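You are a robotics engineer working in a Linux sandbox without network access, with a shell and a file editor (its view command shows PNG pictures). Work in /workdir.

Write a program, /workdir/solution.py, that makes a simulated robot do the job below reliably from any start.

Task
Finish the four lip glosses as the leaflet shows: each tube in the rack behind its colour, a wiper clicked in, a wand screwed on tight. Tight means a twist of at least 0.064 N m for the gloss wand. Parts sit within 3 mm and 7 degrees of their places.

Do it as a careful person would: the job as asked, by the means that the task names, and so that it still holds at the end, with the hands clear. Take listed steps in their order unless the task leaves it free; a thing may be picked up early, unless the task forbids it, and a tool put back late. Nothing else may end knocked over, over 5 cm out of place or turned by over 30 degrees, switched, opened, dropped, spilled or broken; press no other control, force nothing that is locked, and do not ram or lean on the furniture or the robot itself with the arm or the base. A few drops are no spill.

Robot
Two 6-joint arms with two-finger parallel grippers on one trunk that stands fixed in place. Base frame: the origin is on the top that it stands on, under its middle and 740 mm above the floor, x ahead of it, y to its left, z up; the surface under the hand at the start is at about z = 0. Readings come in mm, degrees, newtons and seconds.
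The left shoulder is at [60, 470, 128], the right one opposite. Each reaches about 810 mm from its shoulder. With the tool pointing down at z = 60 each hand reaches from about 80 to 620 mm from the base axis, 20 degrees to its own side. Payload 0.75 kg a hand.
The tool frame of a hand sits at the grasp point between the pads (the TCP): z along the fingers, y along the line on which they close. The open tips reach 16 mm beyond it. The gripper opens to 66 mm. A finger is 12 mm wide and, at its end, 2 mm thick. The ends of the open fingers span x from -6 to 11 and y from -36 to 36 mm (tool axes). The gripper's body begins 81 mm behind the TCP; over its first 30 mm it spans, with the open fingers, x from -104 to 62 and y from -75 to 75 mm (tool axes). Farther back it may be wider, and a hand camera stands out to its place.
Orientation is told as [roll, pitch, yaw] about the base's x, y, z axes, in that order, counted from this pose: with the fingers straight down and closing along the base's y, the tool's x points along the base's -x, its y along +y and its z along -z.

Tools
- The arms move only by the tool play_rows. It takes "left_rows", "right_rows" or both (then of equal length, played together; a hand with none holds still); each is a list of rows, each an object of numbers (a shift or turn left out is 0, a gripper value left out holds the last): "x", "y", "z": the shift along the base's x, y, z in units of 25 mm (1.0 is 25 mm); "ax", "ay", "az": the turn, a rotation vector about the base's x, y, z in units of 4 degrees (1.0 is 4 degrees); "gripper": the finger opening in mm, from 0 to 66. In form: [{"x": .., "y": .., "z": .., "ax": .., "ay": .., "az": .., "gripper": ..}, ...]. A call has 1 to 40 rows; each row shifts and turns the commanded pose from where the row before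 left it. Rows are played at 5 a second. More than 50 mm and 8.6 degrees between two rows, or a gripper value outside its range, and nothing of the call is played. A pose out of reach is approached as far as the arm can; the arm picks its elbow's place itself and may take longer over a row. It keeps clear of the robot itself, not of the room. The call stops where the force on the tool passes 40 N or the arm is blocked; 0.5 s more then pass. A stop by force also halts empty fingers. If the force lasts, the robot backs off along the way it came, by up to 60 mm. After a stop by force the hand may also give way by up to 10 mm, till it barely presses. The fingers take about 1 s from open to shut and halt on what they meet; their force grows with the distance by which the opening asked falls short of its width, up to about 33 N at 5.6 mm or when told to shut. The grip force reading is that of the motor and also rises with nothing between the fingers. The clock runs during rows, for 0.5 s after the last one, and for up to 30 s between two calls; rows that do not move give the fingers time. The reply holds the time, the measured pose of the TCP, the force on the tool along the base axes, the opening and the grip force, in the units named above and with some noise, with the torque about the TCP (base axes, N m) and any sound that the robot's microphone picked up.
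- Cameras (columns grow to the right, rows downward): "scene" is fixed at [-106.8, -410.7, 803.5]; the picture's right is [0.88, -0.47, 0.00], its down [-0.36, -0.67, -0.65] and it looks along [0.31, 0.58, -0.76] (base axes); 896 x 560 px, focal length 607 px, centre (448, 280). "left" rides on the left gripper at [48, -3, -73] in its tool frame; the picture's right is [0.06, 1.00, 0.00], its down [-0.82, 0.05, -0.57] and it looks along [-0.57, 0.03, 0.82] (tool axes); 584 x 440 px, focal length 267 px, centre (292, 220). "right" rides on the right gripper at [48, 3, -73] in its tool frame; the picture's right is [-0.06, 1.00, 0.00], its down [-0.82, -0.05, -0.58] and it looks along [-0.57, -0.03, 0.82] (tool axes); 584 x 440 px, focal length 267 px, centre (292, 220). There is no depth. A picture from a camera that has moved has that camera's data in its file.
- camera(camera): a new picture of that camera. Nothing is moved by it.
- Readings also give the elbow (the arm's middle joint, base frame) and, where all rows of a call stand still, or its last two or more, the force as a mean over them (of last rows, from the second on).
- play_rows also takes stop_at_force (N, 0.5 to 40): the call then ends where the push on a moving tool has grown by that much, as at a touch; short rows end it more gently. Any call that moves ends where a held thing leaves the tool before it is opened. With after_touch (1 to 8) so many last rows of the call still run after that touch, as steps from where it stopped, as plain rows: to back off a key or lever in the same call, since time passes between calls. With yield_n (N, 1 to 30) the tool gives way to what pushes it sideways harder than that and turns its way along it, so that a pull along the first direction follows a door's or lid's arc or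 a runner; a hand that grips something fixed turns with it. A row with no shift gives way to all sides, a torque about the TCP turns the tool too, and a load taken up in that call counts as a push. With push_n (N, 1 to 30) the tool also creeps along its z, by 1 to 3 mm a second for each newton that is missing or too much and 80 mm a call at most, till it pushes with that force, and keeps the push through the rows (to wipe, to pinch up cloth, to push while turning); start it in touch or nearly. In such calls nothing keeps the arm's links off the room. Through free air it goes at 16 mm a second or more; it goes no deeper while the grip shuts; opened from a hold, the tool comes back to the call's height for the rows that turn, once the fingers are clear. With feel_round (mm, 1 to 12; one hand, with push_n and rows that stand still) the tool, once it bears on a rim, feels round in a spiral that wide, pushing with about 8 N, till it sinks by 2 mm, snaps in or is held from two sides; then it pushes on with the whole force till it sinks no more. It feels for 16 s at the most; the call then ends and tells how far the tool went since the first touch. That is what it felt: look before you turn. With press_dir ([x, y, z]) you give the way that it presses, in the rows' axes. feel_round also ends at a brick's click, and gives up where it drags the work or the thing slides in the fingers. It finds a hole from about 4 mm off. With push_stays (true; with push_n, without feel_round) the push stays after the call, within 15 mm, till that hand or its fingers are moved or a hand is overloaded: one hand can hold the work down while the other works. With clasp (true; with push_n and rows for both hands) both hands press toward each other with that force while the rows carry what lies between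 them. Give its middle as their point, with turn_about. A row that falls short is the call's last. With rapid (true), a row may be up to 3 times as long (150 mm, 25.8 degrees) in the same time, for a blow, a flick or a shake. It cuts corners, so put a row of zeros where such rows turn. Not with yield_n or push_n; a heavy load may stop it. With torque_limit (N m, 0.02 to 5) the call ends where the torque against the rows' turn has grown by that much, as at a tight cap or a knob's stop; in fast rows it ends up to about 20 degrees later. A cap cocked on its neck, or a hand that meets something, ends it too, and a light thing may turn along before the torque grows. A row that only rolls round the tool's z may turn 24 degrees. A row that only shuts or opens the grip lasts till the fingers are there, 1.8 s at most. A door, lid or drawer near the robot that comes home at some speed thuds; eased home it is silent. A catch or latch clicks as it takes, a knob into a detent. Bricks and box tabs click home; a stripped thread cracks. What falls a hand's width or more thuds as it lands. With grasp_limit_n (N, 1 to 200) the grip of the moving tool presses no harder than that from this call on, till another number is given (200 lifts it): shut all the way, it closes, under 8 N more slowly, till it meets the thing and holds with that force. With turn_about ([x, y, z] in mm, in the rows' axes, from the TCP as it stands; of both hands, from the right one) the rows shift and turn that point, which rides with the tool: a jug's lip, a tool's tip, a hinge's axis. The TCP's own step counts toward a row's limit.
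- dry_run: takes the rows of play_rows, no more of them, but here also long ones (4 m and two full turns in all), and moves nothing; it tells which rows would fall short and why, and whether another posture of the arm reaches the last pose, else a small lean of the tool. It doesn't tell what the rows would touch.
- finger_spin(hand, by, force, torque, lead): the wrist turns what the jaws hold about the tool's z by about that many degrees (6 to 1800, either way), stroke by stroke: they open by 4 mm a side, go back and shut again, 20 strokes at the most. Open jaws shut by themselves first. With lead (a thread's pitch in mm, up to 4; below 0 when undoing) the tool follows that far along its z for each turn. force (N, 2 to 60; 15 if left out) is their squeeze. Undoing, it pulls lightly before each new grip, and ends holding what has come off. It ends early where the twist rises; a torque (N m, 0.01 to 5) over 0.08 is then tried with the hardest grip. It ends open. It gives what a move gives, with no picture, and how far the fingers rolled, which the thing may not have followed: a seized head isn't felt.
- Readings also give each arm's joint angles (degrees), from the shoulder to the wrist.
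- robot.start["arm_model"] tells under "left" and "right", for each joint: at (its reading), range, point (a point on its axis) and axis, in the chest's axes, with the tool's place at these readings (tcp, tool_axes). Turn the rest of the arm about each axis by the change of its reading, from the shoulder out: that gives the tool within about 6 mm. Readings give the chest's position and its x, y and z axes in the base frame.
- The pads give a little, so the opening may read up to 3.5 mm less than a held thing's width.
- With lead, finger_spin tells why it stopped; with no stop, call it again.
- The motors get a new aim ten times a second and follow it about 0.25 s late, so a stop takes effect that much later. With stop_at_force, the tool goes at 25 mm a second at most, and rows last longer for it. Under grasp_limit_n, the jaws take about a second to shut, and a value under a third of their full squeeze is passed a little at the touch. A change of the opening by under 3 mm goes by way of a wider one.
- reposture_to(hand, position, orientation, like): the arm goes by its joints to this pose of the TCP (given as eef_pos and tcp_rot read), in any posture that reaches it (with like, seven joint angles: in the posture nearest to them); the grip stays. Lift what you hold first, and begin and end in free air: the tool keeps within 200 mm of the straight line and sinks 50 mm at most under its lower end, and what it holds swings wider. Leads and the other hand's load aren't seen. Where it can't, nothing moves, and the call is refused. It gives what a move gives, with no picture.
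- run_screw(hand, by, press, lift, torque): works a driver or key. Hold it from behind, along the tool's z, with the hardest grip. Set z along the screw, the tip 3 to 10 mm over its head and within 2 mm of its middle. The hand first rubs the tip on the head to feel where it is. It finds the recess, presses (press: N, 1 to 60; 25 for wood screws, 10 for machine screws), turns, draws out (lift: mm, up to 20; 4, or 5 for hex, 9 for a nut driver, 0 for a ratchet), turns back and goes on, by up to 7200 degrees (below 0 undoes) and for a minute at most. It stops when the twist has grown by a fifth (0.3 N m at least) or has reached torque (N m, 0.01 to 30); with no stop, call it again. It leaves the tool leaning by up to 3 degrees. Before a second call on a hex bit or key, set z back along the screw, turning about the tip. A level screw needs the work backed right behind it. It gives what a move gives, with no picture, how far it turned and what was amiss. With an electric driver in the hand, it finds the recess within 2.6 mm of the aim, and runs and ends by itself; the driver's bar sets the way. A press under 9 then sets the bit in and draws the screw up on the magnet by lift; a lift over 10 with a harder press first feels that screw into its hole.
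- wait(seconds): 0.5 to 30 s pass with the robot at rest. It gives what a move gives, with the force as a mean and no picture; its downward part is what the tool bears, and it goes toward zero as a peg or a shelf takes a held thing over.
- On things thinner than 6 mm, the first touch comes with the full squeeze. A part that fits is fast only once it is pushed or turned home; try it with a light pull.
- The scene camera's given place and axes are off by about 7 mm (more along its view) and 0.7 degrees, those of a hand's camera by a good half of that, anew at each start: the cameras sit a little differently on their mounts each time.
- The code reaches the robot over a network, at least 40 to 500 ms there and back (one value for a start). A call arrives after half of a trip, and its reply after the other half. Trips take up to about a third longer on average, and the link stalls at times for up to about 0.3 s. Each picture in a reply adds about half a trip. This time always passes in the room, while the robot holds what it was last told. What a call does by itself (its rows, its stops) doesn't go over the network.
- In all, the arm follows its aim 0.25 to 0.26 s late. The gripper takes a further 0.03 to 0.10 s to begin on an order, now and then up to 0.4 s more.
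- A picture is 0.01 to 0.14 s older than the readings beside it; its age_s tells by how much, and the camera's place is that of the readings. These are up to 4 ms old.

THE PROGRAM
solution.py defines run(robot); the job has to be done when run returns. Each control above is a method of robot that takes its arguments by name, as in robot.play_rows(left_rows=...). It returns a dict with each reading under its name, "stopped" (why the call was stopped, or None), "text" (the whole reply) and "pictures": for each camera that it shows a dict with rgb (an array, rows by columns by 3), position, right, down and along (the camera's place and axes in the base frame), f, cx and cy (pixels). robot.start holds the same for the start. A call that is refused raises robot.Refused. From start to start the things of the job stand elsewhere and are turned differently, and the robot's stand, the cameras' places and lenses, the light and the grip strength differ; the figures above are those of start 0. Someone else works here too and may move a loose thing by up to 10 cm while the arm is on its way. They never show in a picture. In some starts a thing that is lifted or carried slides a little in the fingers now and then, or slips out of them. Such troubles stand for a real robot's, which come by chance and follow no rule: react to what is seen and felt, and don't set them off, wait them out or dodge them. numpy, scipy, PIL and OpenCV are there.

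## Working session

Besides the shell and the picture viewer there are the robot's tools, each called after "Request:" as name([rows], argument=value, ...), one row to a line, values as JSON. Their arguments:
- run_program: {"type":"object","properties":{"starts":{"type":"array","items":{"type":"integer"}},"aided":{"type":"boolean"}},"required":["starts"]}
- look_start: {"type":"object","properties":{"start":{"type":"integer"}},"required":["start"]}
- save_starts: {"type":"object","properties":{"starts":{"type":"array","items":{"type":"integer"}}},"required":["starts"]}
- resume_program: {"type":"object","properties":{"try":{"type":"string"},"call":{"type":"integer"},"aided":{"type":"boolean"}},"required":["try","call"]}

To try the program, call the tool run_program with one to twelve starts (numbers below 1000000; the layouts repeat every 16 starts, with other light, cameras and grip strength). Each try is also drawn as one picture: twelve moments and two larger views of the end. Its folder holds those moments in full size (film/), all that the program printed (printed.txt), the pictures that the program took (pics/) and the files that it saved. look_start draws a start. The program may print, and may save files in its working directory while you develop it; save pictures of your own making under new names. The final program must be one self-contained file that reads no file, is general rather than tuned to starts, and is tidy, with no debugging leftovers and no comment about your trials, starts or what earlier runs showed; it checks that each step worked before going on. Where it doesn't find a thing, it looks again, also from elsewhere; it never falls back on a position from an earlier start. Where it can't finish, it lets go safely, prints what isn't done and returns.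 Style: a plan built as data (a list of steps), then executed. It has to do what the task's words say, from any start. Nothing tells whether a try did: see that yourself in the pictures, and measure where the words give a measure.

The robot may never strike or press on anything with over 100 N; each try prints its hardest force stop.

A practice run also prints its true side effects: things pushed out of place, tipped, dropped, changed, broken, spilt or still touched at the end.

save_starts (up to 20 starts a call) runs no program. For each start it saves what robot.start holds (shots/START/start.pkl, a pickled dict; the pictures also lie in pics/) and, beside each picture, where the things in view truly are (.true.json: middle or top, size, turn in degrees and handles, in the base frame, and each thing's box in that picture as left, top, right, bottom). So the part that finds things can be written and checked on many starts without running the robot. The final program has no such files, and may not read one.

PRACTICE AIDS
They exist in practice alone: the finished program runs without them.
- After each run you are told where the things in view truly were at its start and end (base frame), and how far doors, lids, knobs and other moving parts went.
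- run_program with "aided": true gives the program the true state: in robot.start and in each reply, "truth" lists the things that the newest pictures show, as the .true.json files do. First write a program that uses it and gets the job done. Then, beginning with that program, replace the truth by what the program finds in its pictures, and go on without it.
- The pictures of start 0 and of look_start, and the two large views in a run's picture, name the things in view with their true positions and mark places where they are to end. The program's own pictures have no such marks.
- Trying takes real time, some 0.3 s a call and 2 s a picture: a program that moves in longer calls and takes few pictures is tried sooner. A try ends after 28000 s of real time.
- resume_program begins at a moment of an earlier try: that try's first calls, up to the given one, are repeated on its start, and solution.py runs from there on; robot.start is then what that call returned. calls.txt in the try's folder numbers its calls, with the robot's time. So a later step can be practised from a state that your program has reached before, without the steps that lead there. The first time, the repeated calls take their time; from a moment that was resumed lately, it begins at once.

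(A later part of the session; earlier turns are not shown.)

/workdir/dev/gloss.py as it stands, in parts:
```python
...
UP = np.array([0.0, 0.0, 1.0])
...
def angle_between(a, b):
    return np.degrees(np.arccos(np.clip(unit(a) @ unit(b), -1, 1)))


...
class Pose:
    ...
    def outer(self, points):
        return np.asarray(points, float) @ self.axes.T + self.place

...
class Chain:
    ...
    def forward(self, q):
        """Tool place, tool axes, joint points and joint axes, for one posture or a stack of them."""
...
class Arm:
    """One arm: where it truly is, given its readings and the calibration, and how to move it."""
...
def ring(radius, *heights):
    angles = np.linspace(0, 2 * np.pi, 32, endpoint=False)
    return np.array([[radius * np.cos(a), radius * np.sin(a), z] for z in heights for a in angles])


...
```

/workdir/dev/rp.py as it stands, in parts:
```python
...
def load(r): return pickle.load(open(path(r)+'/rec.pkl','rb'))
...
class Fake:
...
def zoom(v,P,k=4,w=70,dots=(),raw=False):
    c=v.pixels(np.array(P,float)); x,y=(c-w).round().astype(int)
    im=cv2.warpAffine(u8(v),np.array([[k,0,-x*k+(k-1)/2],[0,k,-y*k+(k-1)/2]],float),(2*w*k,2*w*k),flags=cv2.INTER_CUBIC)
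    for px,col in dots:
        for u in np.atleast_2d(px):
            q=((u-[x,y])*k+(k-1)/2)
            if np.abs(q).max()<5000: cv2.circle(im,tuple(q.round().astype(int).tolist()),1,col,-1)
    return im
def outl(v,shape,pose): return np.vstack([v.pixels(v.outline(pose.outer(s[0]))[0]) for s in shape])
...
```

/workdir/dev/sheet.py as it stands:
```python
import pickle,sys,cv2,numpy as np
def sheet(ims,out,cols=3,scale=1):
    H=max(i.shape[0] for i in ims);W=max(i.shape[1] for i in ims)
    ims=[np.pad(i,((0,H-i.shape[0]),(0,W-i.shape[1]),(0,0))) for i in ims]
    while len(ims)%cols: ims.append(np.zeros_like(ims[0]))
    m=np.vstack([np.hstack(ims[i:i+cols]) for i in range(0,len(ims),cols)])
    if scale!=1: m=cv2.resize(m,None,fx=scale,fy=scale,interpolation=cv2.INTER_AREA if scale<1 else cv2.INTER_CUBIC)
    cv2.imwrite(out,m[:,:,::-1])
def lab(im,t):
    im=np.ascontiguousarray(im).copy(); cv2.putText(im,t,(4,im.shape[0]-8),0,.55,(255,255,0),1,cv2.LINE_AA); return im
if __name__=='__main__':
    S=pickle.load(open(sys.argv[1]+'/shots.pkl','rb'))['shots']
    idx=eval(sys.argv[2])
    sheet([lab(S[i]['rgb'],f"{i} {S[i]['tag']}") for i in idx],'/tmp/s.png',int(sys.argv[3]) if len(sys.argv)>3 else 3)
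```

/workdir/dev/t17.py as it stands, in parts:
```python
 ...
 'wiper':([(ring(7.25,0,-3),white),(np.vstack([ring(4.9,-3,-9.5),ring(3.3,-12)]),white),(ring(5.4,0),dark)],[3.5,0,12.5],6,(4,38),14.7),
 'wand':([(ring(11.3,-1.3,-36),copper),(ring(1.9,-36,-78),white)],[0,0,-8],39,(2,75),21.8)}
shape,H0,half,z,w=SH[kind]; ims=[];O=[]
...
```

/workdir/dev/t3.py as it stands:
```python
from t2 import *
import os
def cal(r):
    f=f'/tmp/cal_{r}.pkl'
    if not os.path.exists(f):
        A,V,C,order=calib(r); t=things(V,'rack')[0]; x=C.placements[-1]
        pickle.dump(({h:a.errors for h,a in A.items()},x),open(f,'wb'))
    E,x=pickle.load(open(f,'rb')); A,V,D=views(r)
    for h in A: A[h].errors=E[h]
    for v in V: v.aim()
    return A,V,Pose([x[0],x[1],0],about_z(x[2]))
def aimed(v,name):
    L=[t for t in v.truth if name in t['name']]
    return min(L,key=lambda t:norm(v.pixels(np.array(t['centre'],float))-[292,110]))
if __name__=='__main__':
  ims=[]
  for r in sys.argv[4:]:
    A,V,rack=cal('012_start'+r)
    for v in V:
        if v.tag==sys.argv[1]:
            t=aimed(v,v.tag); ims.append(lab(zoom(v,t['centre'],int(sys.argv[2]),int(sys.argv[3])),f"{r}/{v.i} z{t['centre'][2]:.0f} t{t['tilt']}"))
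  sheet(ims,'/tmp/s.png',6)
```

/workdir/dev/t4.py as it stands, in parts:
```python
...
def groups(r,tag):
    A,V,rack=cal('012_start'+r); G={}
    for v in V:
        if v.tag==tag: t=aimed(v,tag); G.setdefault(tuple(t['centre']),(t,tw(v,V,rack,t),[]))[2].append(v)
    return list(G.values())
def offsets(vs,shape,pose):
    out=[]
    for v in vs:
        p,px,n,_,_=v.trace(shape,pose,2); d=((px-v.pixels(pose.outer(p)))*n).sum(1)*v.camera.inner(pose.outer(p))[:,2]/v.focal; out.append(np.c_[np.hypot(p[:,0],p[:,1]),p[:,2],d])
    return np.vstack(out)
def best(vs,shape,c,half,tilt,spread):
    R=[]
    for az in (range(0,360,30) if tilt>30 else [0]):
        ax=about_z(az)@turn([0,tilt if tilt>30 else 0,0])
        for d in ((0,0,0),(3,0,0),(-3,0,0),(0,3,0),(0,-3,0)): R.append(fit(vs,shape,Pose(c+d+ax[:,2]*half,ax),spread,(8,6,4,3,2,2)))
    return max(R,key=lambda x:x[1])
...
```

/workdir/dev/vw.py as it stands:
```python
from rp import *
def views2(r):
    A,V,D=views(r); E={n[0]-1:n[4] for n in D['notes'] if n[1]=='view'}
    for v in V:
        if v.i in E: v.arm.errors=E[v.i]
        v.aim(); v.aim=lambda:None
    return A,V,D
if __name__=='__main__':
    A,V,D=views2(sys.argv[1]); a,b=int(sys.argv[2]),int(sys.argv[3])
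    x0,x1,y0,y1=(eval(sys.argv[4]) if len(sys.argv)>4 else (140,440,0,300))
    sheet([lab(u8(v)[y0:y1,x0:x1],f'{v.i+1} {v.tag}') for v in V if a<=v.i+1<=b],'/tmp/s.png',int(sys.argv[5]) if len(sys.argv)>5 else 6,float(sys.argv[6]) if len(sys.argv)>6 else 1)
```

View /tmp/s.png

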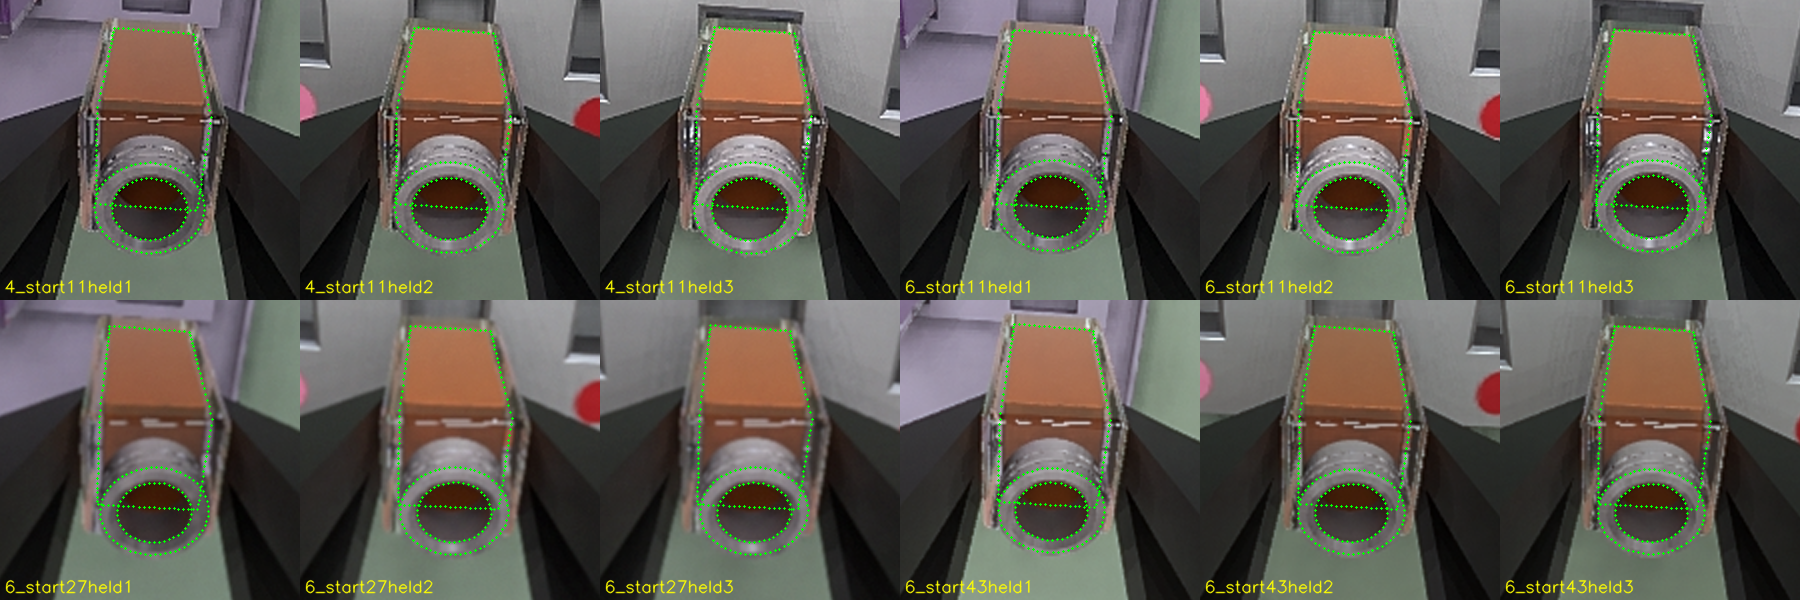

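```bash
cd /workdir/dev; python t17.py wiper | cut -c1-130; cp /tmp/s.png /tmp/s1.png; python t17.py wand | cut -c1-130; python -c "
import cv2,numpy as np
a,b=cv2.imread('/tmp/s1.png'),cv2.imread('/tmp/s.png'); w=min(a.shape[1],b.shape[1]); cv2.imwrite('/tmp/s.png',np.vstack([a[:,:w],b[:,:w]]))"
```

```text
014_start11 held0 [ 3.52  0.08 10.87] [-0.09 -0.84  0.03] 0.83 centre err [-0.4  -0.23  0.82] tilt 0.8 0
014_start11 held1 [ 3.06  0.1  11.3 ] [-0.06 -1.03 -0.  ] 0.83 centre err [-0.32  0.65  0.81] tilt 1.1 1
014_start11 held2 [ 2.6   0.15 13.01] [ 0.21  2.96 -0.09] 0.59 centre err [ 0.88  0.46 -0.09] tilt 1.0 2
014_start11 held3 [ 2.83  0.12 12.38] [0.13 2.07 0.03] 0.55 centre err [ 0.74  0.72 -0.23] tilt 5.5 8
016_start11 held0 [ 4.45  0.1  11.43] [ 0.04  0.11 -0.09] 0.88 centre err [ 0.66 -0.42  1.43] tilt 0.5 0
016_start11 held1 [ 3.99  0.09 11.85] [0.05 0.47 0.08] 0.87 centre err [ 0.93 -0.65  1.16] tilt 0.5 0
016_start11 held2 [ 4.06  0.11 11.89] [ 0.08  0.95 -0.04] 0.62 centre err [1.21 0.42 1.42] tilt 1.9 1
016_start11 held3 [ 4.15  0.1  11.76] [0.05 1.93 0.01] 0.65 centre err [ 0.16 -0.28  2.  ] tilt 1.8 0
016_start27 held0 [ 4.38 -0.09 12.4 ] [-0.02 -0.26 -0.01] 0.81 centre err [0.79 0.46 0.62] tilt 0.4 0
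016_start27 held1 [ 4.51 -0.07 12.24] [-0.06 -1.09 -0.03] 0.80 centre err [0.63 0.17 0.53] tilt 1.2 2
016_start27 held2 [ 4.86 -0.02 11.77] [0.04 0.98 0.02] 0.35 centre err [0.73 1.68 2.31] tilt 1.8 0
016_start27 held3 [ 4.59  0.03 12.61] [0.11 3.18 0.08] 0.55 centre err [0.63 0.88 1.16] tilt 3.1 1
016_start43 held0 [ 4.09  0.01 10.32] [-0.04  0.79  0.06] 0.88 centre err [-0.97  0.83  1.13] tilt 0.7 0
016_start43 held1 [ 3.94  0.04 10.63] [ 0.05  0.76 -0.14] 0.85 centre err [0.19 0.48 1.12] tilt 0.5 0
016_start43 held2 [ 3.65  0.02 11.44] [0.03 0.8  0.01] 0.55 centre err [0.49 0.34 1.17] tilt 1.1 1
016_start43 held3 [ 3.9  -0.03 11.01] [-0.02  1.92 -0.03] 0.63 centre err [0.4  1.02 1.88] tilt 1.7 0
017_start11 held0 [ 4.17  0.07 12.04] [ 0.02  0.75 -0.03] 0.90 centre err [-0.21  0.65  1.  ] tilt 0.7 1
017_start11 held1 [ 4.19  0.01 12.  ] [ 0.    0.57 -0.02] 0.87 centre err [1.03 0.63 1.01] tilt 0.7 0
017_start11 held2 [ 4.29  0.   12.  ] [ 0.    1.2  -0.04] 0.53 centre err [1.03 1.73 2.07] tilt 1.0 0
017_start11 held3 [ 4.25 -0.01 12.12] [-0.06  1.22 -0.01] 0.61 centre err [1.08 0.88 2.57] tilt 1.6 0
017_start27 held0 [ 4.88  0.03 10.76] [ 0.01  2.32 -0.12] 0.90 centre err [-1.7   0.41  1.38] tilt 1.7 0
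017_start27 held1 [ 4.59  0.09 11.4 ] [-0.04  1.88 -0.12] 0.85 centre err [-1.29  0.4   0.5 ] tilt 1.3 0
017_start27 held2 [ 4.37  0.13 12.2 ] [ 0.    2.8  -0.01] 0.34 centre err [-1.8  0.6  1.3] tilt 1.9 0
017_start27 held3 [ 3.97  0.22 13.2 ] [0.08 4.15 0.02] 0.49 centre err [-0.84  0.39  0.03] tilt 3.6 0
[  5. -12.] 62 0.06 +- 0.11
[ 5. -0.] 769 -0.03 +- 0.20
[ 7. -0.] 382 0.05 +- 0.33
014_start11 held0 [-0.71  0.33 -8.37] [-0.83  1.3   0.13] 0.38 centre err [ 1.16 -1.93 -0.36] tilt 1.5 0
014_start11 held1 [-0.18 -0.   -8.97] [0.23 0.33 0.1 ] 0.42 centre err [ 1.08 -1.44 -0.2 ] tilt 0.5 0
014_start11 held2 [-1.52 -0.   -7.98] [ 1.33  2.41 -0.2 ] 0.29 centre err [ 0.01 -0.34 -0.7 ] tilt 3.7 1
016_start11 held0 [-0.9   0.16 -8.73] [ 0.   -0.86  0.04] 0.43 centre err [ 2.98 -1.52 -0.46] tilt 0.7 0
016_start11 held1 [-0.15 -0.01 -9.87] [ 0.2   0.01 -0.04] 0.40 centre err [ 1.46 -1.41  0.47] tilt 0.3 0
016_start11 held2 [-0.91  0.25 -9.6 ] [ 0.81  1.73 -0.2 ] 0.24 centre err [ 0.67 -0.67  0.98] tilt 2.5 0
016_start27 held0 [ 0.98  0.22 -8.3 ] [ 0.23 -3.92  0.2 ] 0.45 centre err [ 3.66 -0.72  0.46] tilt 3.4 0
016_start27 held1 [ 0.36 -0.08 -8.47] [ 0.57 -0.45  0.16] 0.40 centre err [ 1.67 -0.83 -0.12] tilt 0.2 0
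016_start27 held2 [-1.38  0.53 -7.34] [0.13 1.69 0.09] 0.18 centre err [ 0.44  1.04 -0.52] tilt 2.5 0
016_start43 held0 [ 0.13  0.23 -7.42] [-0.23 -0.24 -0.19] 0.41 centre err [ 1.19 -0.36  0.75] tilt 0.5 0
016_start43 held1 [-0.35 -0.02 -6.93] [ 0.28 -0.17 -0.04] 0.37 centre err [ 2.33 -0.44 -0.14] tilt 0.2 0
016_start43 held2 [ 0.61 -0.24 -6.94] [-0.42  1.3   0.13] 0.19 centre err [ 0.9  -1.71  0.27] tilt 2.2 1
017_start11 held0 [ 1.32  0.17 -8.56] [ 0.47 -2.82  0.26] 0.47 centre err [ 3.53 -1.41  0.45] tilt 2.9 0
017_start11 held1 [ 0.53 -0.08 -8.34] [ 0.41  0.38 -0.11] 0.39 centre err [ 2.14 -1.29  0.58] tilt 0.6 0
017_start11 held2 [ 0.76 -0.36 -7.77] [ 0.49 -0.58  0.22] 0.30 centre err [1.79 0.24 0.1 ] tilt 1.5 1
017_start27 held0 [-0.62  0.28 -7.97] [-0.13 -0.75 -0.19] 0.45 centre err [ 1.75 -0.49 -0.72] tilt 0.8 0
017_start27 held1 [ 0.22  0.15 -9.26] [-0.06  0.52  0.03] 0.42 centre err [ 0.17 -0.08  0.15] tilt 0.8 1
017_start27 held2 [-0.96  1.04 -9.04] [ 2.09  1.7  -0.03] 0.31 centre err [-3.84  2.6  -0.12] tilt 2.8 0
[  2. -78.] 75 -0.01 +- 0.42
[ 11. -36.] 444 -0.03 +- 0.34
[11. -0.] 550 0.01 +- 0.19
```

View /tmp/s.png

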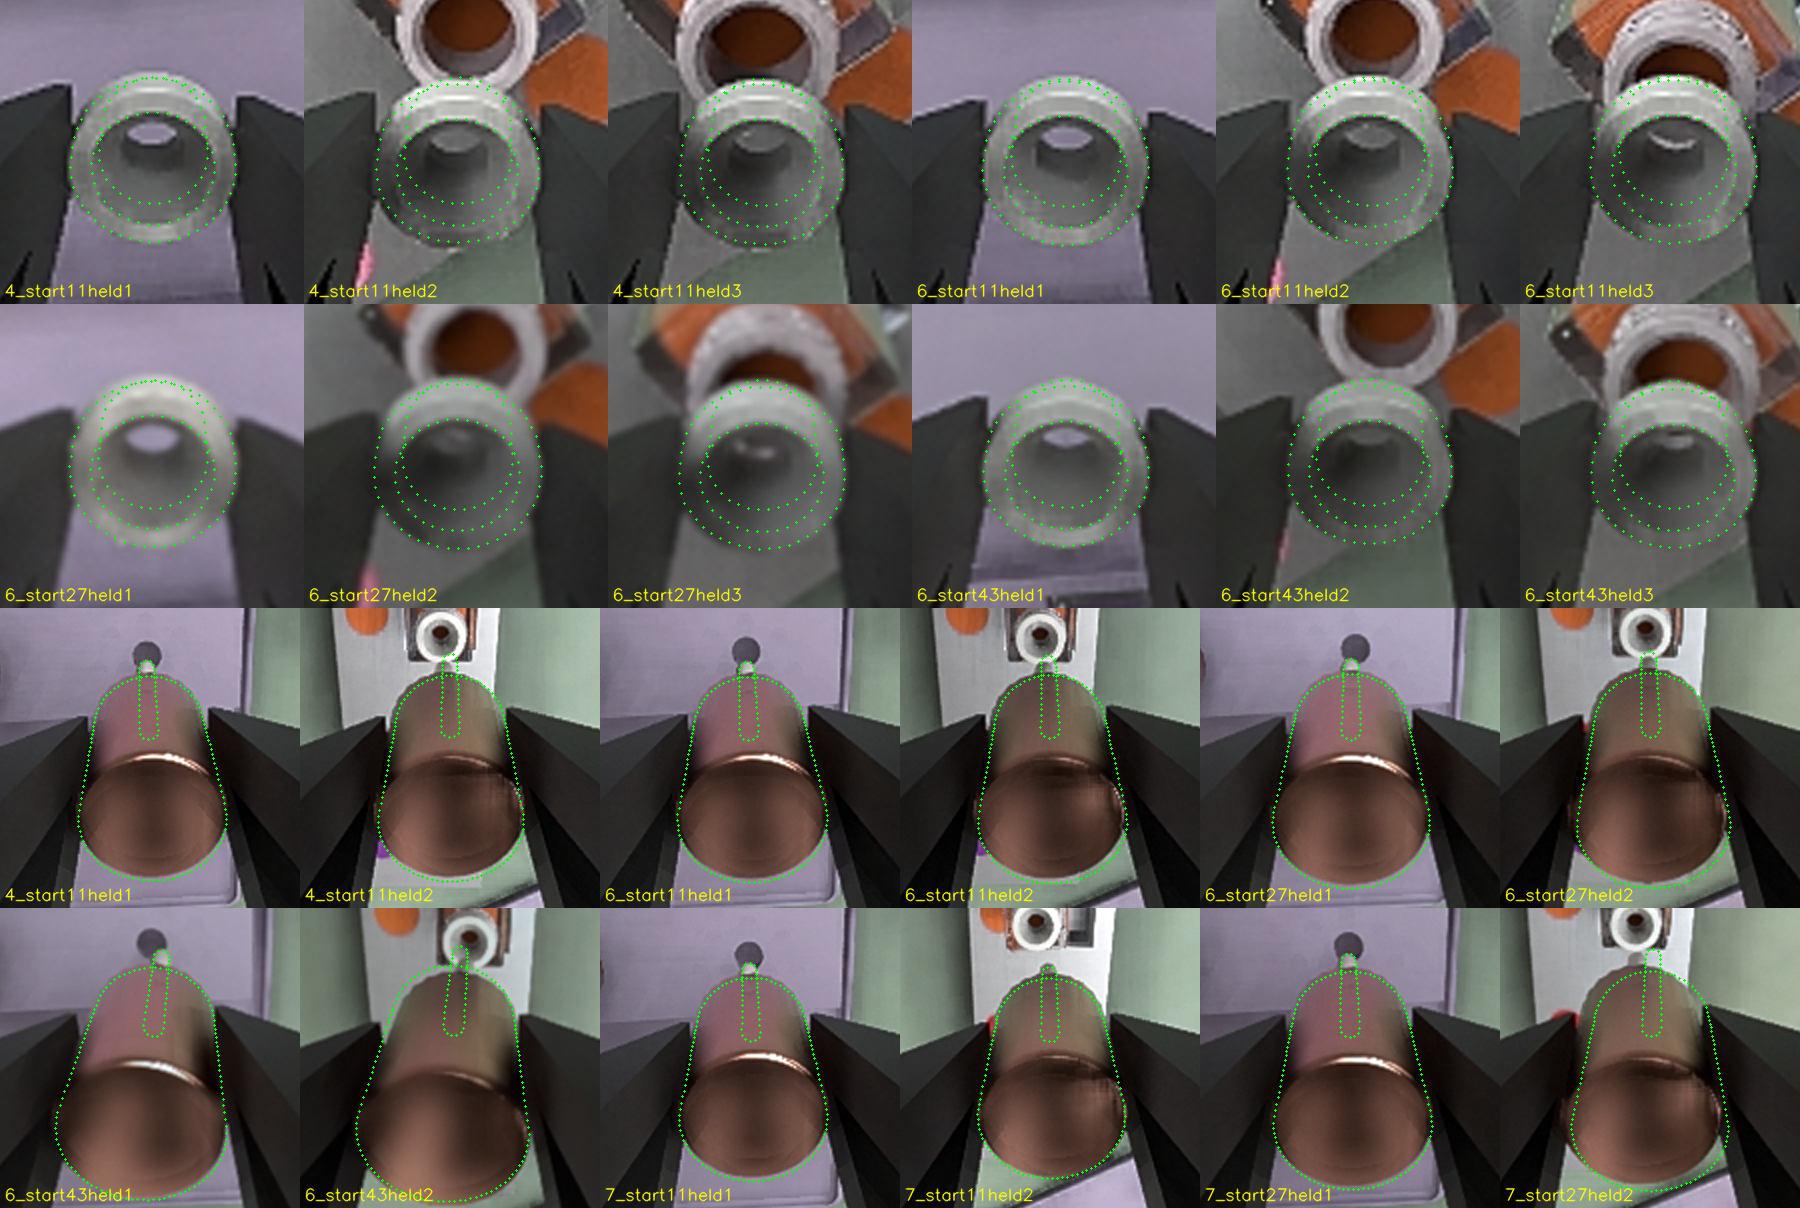

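```bash
cd /workdir/dev; sed -i "s/(ring(11.3,-1.3,-36),copper),(ring(1.9,-36,-78),white)/(ring(11.3,-1.3,-36),glass),(ring(1.9,-36,-78),glass)/" t17.py; python t17.py wand | cut -c1-130; cat > t18.py <<'E'
from t4 import *
ims=[];O=[]
ch=eval(sys.argv[1])
shape=[(ring(11.3,-1.3,-36),ch),(ring(1.7,-37,-78),white if ch is copper else glass)]
for r in '0 1 2 4 7 14 12 11'.split():
    for t,c,vs in groups(r,'gloss wand'):
        p,s=best(vs,shape,c,39,t['tilt'],[4,4,4,15,15,0]); O.append(offsets(vs,shape,p))
        print(r,t['centre'],t['tilt'],len(vs),'%.2f'%s,'off',p.outer([0,0,-39])-c,'tilt %.1f'%angle_between(p.axis,UP))
        for v in vs[:2]: ims.append(lab(zoom(v,p.outer([0,0,-30]),2,75,dots=[(outl(v,shape,p),(0,255,0))]),f'{r}/{v.i}'))
O=np.vstack(O)
for k in sorted(set(map(tuple,np.c_[O[:,0].round(0),(O[:,1]/6).round()*6]))):
    m=(O[:,0].round(0)==k[0])&((O[:,1]/6).round()*6==k[1])
    if m.sum()>25: print(np.array(k),m.sum(),'%.2f +- %.2f'%(np.median(O[m,2]),O[m,2].std()))
sheet(ims[:24],'/tmp/s.png',6)
E
python t18.py glass
```

```text
014_start11 held0 [ 0.42 -0.02 -8.73] [-0.01  0.71  0.1 ] 0.84 centre err [ 0.44 -1.73 -0.02] tilt 0.7 0
014_start11 held1 [ 1.32 -0.1  -9.59] [ 0.26 -0.58 -0.1 ] 0.96 centre err [ 0.21 -1.53  0.42] tilt 0.4 0
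014_start11 held2 [ 1.35 -0.05 -9.6 ] [ 0.02 -0.54 -0.09] 0.97 centre err [ 0.56 -1.47  0.88] tilt 0.5 1
016_start11 held0 [ 0.41 -0.08 -9.56] [ 0.07  0.4  -0.02] 0.88 centre err [ 0.81 -1.72  0.37] tilt 0.6 0
016_start11 held1 [  1.28  -0.11 -10.37] [ 0.19 -0.82 -0.09] 0.96 centre err [ 0.6  -1.51  0.98] tilt 0.6 0
016_start11 held2 [  1.26  -0.07 -10.35] [-0.02 -0.7  -0.09] 0.97 centre err [ 1.3  -1.48  1.71] tilt 0.2 0
016_start27 held0 [ 0.65 -0.21 -8.01] [ 0.46  0.34 -0.24] 0.83 centre err [ 1.08 -0.99  0.11] tilt 0.9 0
016_start27 held1 [ 1.69 -0.2  -8.94] [ 0.48 -1.14  0.01] 0.93 centre err [ 0.81 -0.99  0.37] tilt 0.8 0
016_start27 held2 [ 1.67 -0.21 -8.92] [ 0.43 -1.06 -0.01] 0.96 centre err [ 0.46 -0.23  1.07] tilt 0.2 0
016_start43 held0 [ 1.54 -0.15 -8.17] [ 0.49 -1.46 -0.03] 0.82 centre err [ 0.61 -0.25  1.52] tilt 1.1 0
016_start43 held1 [ 1.15 -0.2  -7.84] [ 0.49 -1.04  0.16] 0.87 centre err [ 1.43 -0.47  0.79] tilt 0.7 0
016_start43 held2 [ 0.84 -0.25 -7.67] [ 0.54 -0.59 -0.25] 0.95 centre err [ 0.73 -0.48  0.98] tilt 0.5 1
017_start11 held0 [ 0.35 -0.07 -7.36] [0.12 1.83 0.08] 0.81 centre err [ 1.34 -1.89 -0.79] tilt 1.8 0
017_start11 held1 [ 2.05 -0.11 -8.99] [ 0.28 -0.53 -0.04] 0.95 centre err [ 1.23 -1.41  1.23] tilt 0.6 0
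017_start11 held2 [  1.26   0.89 -10.31] [-1.21  1.48  0.14] 0.62 centre err [ 0.97 -1.51  2.64] tilt 1.1 1
017_start27 held0 [ 0.89  0.03 -9.26] [-0.22  0.91  0.03] 0.84 centre err [-0.88 -0.8   0.57] tilt 0.9 0
017_start27 held1 [  1.82  -0.02 -10.06] [ 0.01 -0.45 -0.13] 0.94 centre err [-0.77 -0.2   0.94] tilt 0.2 1
017_start27 held2 [ 1.73  0.01 -9.94] [-0.22 -0.28 -0.11] 0.97 centre err [-1.95  0.36  0.73] tilt 0.5 0
[  2. -78.] 92 -0.07 +- 0.32
[ 11. -36.] 431 0.01 +- 0.13
[11. -0.] 567 0.00 +- 0.10
0 [270.0, -27.0, 39.0] 3 2 0.77 off [-1.22  0.18  0.31] tilt 3.7
0 [269.0, -258.0, 18.0] 92 3 0.78 off [-4.07  0.37 -0.08] tilt 89.5
0 [281.0, -174.0, 52.0] 0 2 0.77 off [-3.53 -0.05  0.66] tilt 0.5
1 [159.0, -29.0, 12.0] 90 2 0.81 off [-0.71  0.08 -0.83] tilt 86.4
1 [225.0, -222.0, 52.0] 0 2 0.76 off [1.78 0.58 0.98] tilt 0.7
2 [281.0, -218.0, 52.0] 0 2 0.79 off [-2.12  0.29  0.44] tilt 0.9
4 [294.0, -84.0, 17.0] 90 2 0.42 off [ 0.46  2.04 -3.06] tilt 84.8
4 [295.0, -195.0, 52.0] 0 2 0.81 off [-0.73  0.52  0.22] tilt 1.1
7 [255.0, -242.0, 17.0] 90 3 0.57 off [-1.68  0.36 -0.68] tilt 89.2
7 [265.0, -293.0, 52.0] 0 2 0.80 off [-2.01 -0.37 -0.17] tilt 0.9
14 [274.0, -369.0, 38.0] 11 3 0.74 off [-0.67  0.26 -0.99] tilt 11.0
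14 [276.0, -219.0, 52.0] 0 2 0.78 off [-0.71  0.26  0.07] tilt 1.3
12 [284.0, -209.0, 52.0] 0 2 0.76 off [-2.59 -0.53  0.32] tilt 0.6
11 [223.0, -376.0, 12.0] 91 3 0.83 off [ 1.87 -0.18  0.75] tilt 89.1
11 [275.0, -218.0, 52.0] 0 2 0.80 off [1.34 0.28 1.19] tilt 0.8
[  2. -78.] 82 -0.04 +- 0.60
[  2. -72.] 69 0.47 +- 0.51
[  2. -66.] 58 -0.05 +- 0.45
[  2. -60.] 56 -0.07 +- 0.60
[  2. -54.] 55 -0.09 +- 0.48
[  2. -48.] 61 -0.09 +- 0.44
[  2. -42.] 49 -0.16 +- 0.56
[ 11. -36.] 584 0.03 +- 0.44
[ 11. -30.] 145 0.11 +- 0.39
[ 11. -24.] 158 0.13 +- 0.36
[ 11. -18.] 137 0.12 +- 0.42
[ 11. -12.] 155 0.13 +- 0.42
[11. -6.] 152 0.07 +- 0.40
[11. -0.] 883 -0.01 +- 0.29
```

View /tmp/s.png

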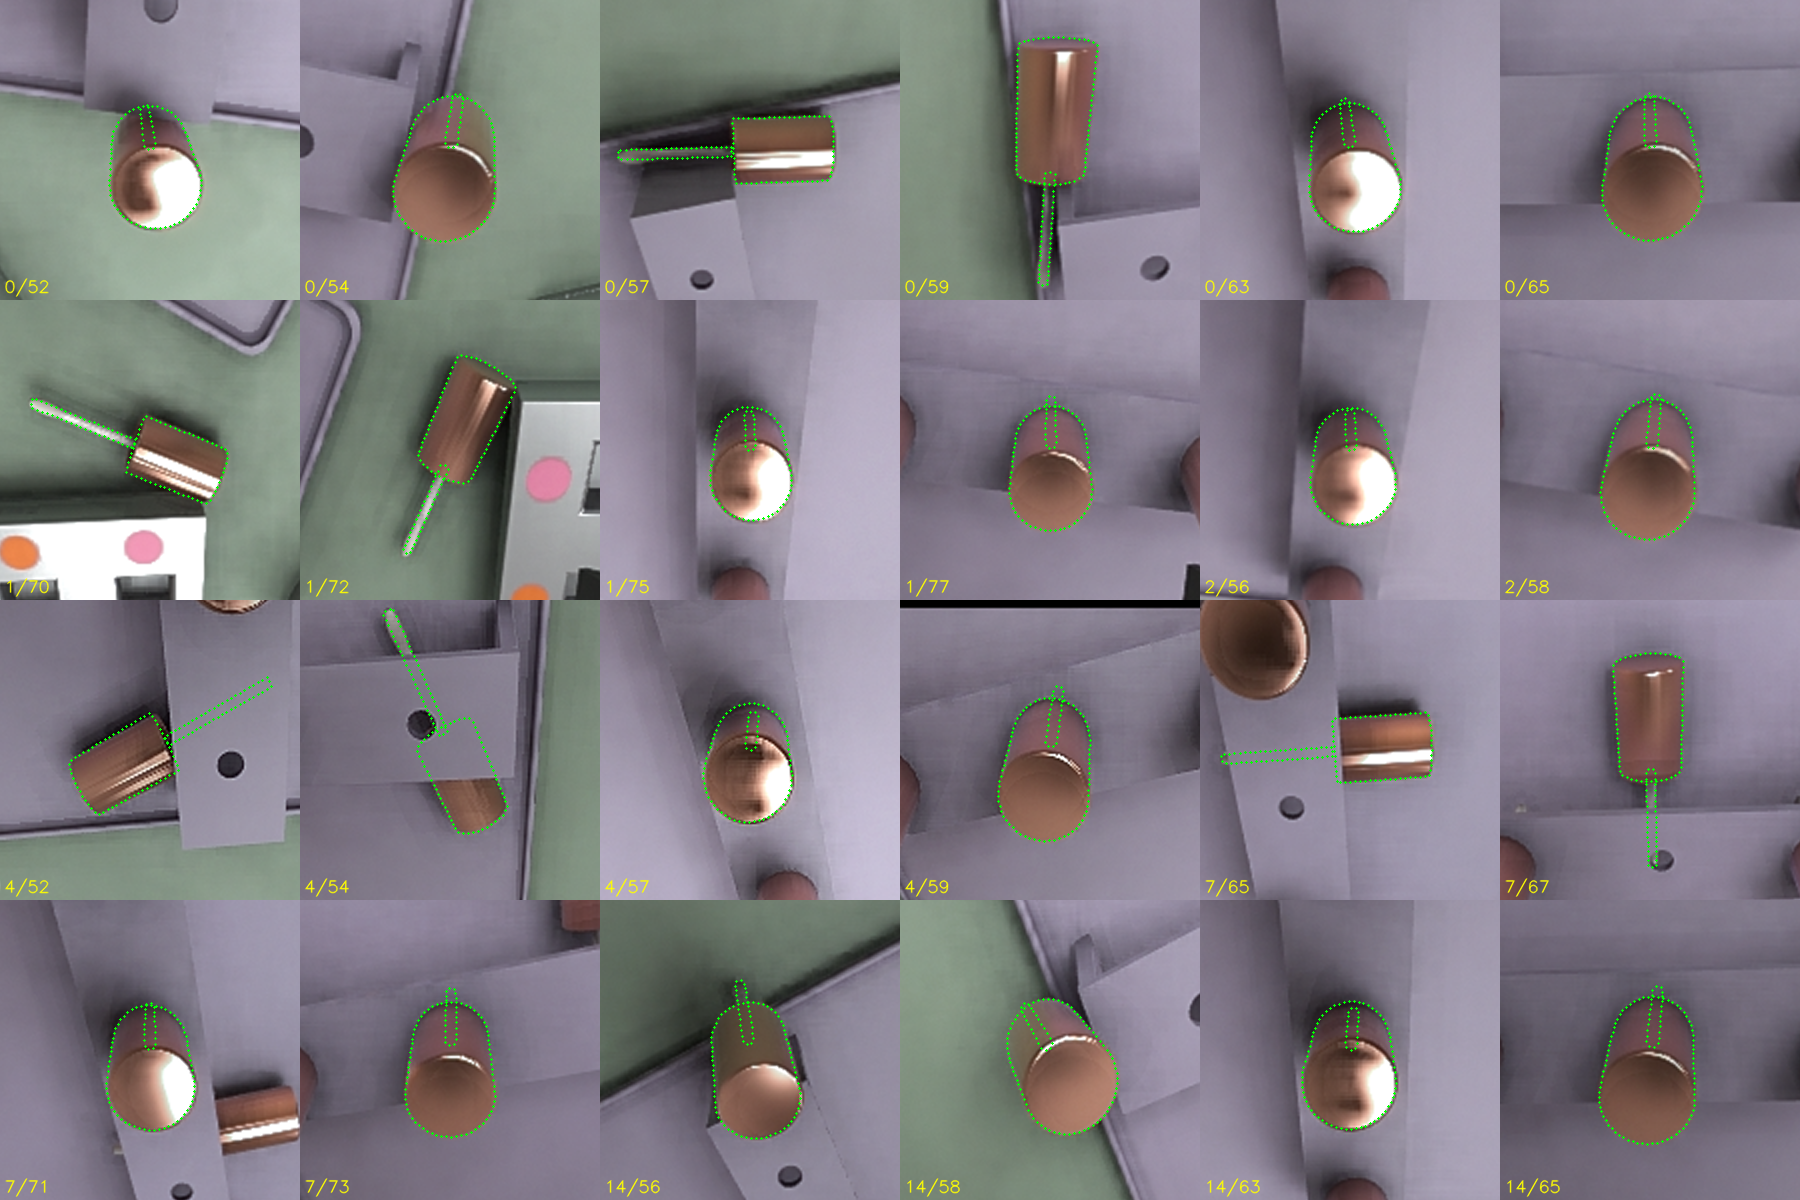

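```bash
cd /workdir/dev; python - <<'E'
from rp import *
for h in('left','right'):
    a=Arm(Fake(load('016_start27')),h); c=a.chain
    p,f,P,A=c.forward(np.zeros(6)); print(h,p,'\n',f,'\n',P,'\n',A, c.limits.T)
E
```

```text
left [119.59 469.98 927.82] 
 [[ 1.  0. -0.]
 [-0.  1. -0.]
 [ 0.  0.  1.]] 
 [[ 60.   470.    80.  ]
 [ 60.   470.   128.  ]
 [119.55 469.97 428.05]
 [119.54 470.02 628.01]
 [119.54 469.98 728.07]
 [119.62 470.02 832.9 ]] 
 [[ 0.  0. -1.]
 [-0.  1.  0.]
 [-0.  1.  0.]
 [-0.  0. -1.]
 [-0.  1.  0.]
 [-0.  0. -1.]] [[-175. -104.    2. -175. -105. -175.]
 [ 175.   70.  178.  175.  126.  175.]]
right [ 119.57 -469.99  927.86] 
 [[ 1. -0. -0.]
 [ 0.  1.  0.]
 [ 0. -0.  1.]] 
 [[  60.   -470.     80.  ]
 [  60.   -470.    128.  ]
 [ 119.56 -469.95  428.08]
 [ 119.59 -470.    628.14]
 [ 119.6  -469.95  728.11]
 [ 119.67 -469.96  832.84]] 
 [[ 0.  0.  1.]
 [ 0.  1.  0.]
 [ 0.  1. -0.]
 [ 0.  0.  1.]
 [ 0.  1. -0.]
 [ 0.  0.  1.]] [[-175. -104.    2. -175. -105. -175.]
 [ 175.   70.  178.  175.  126.  175.]]
```

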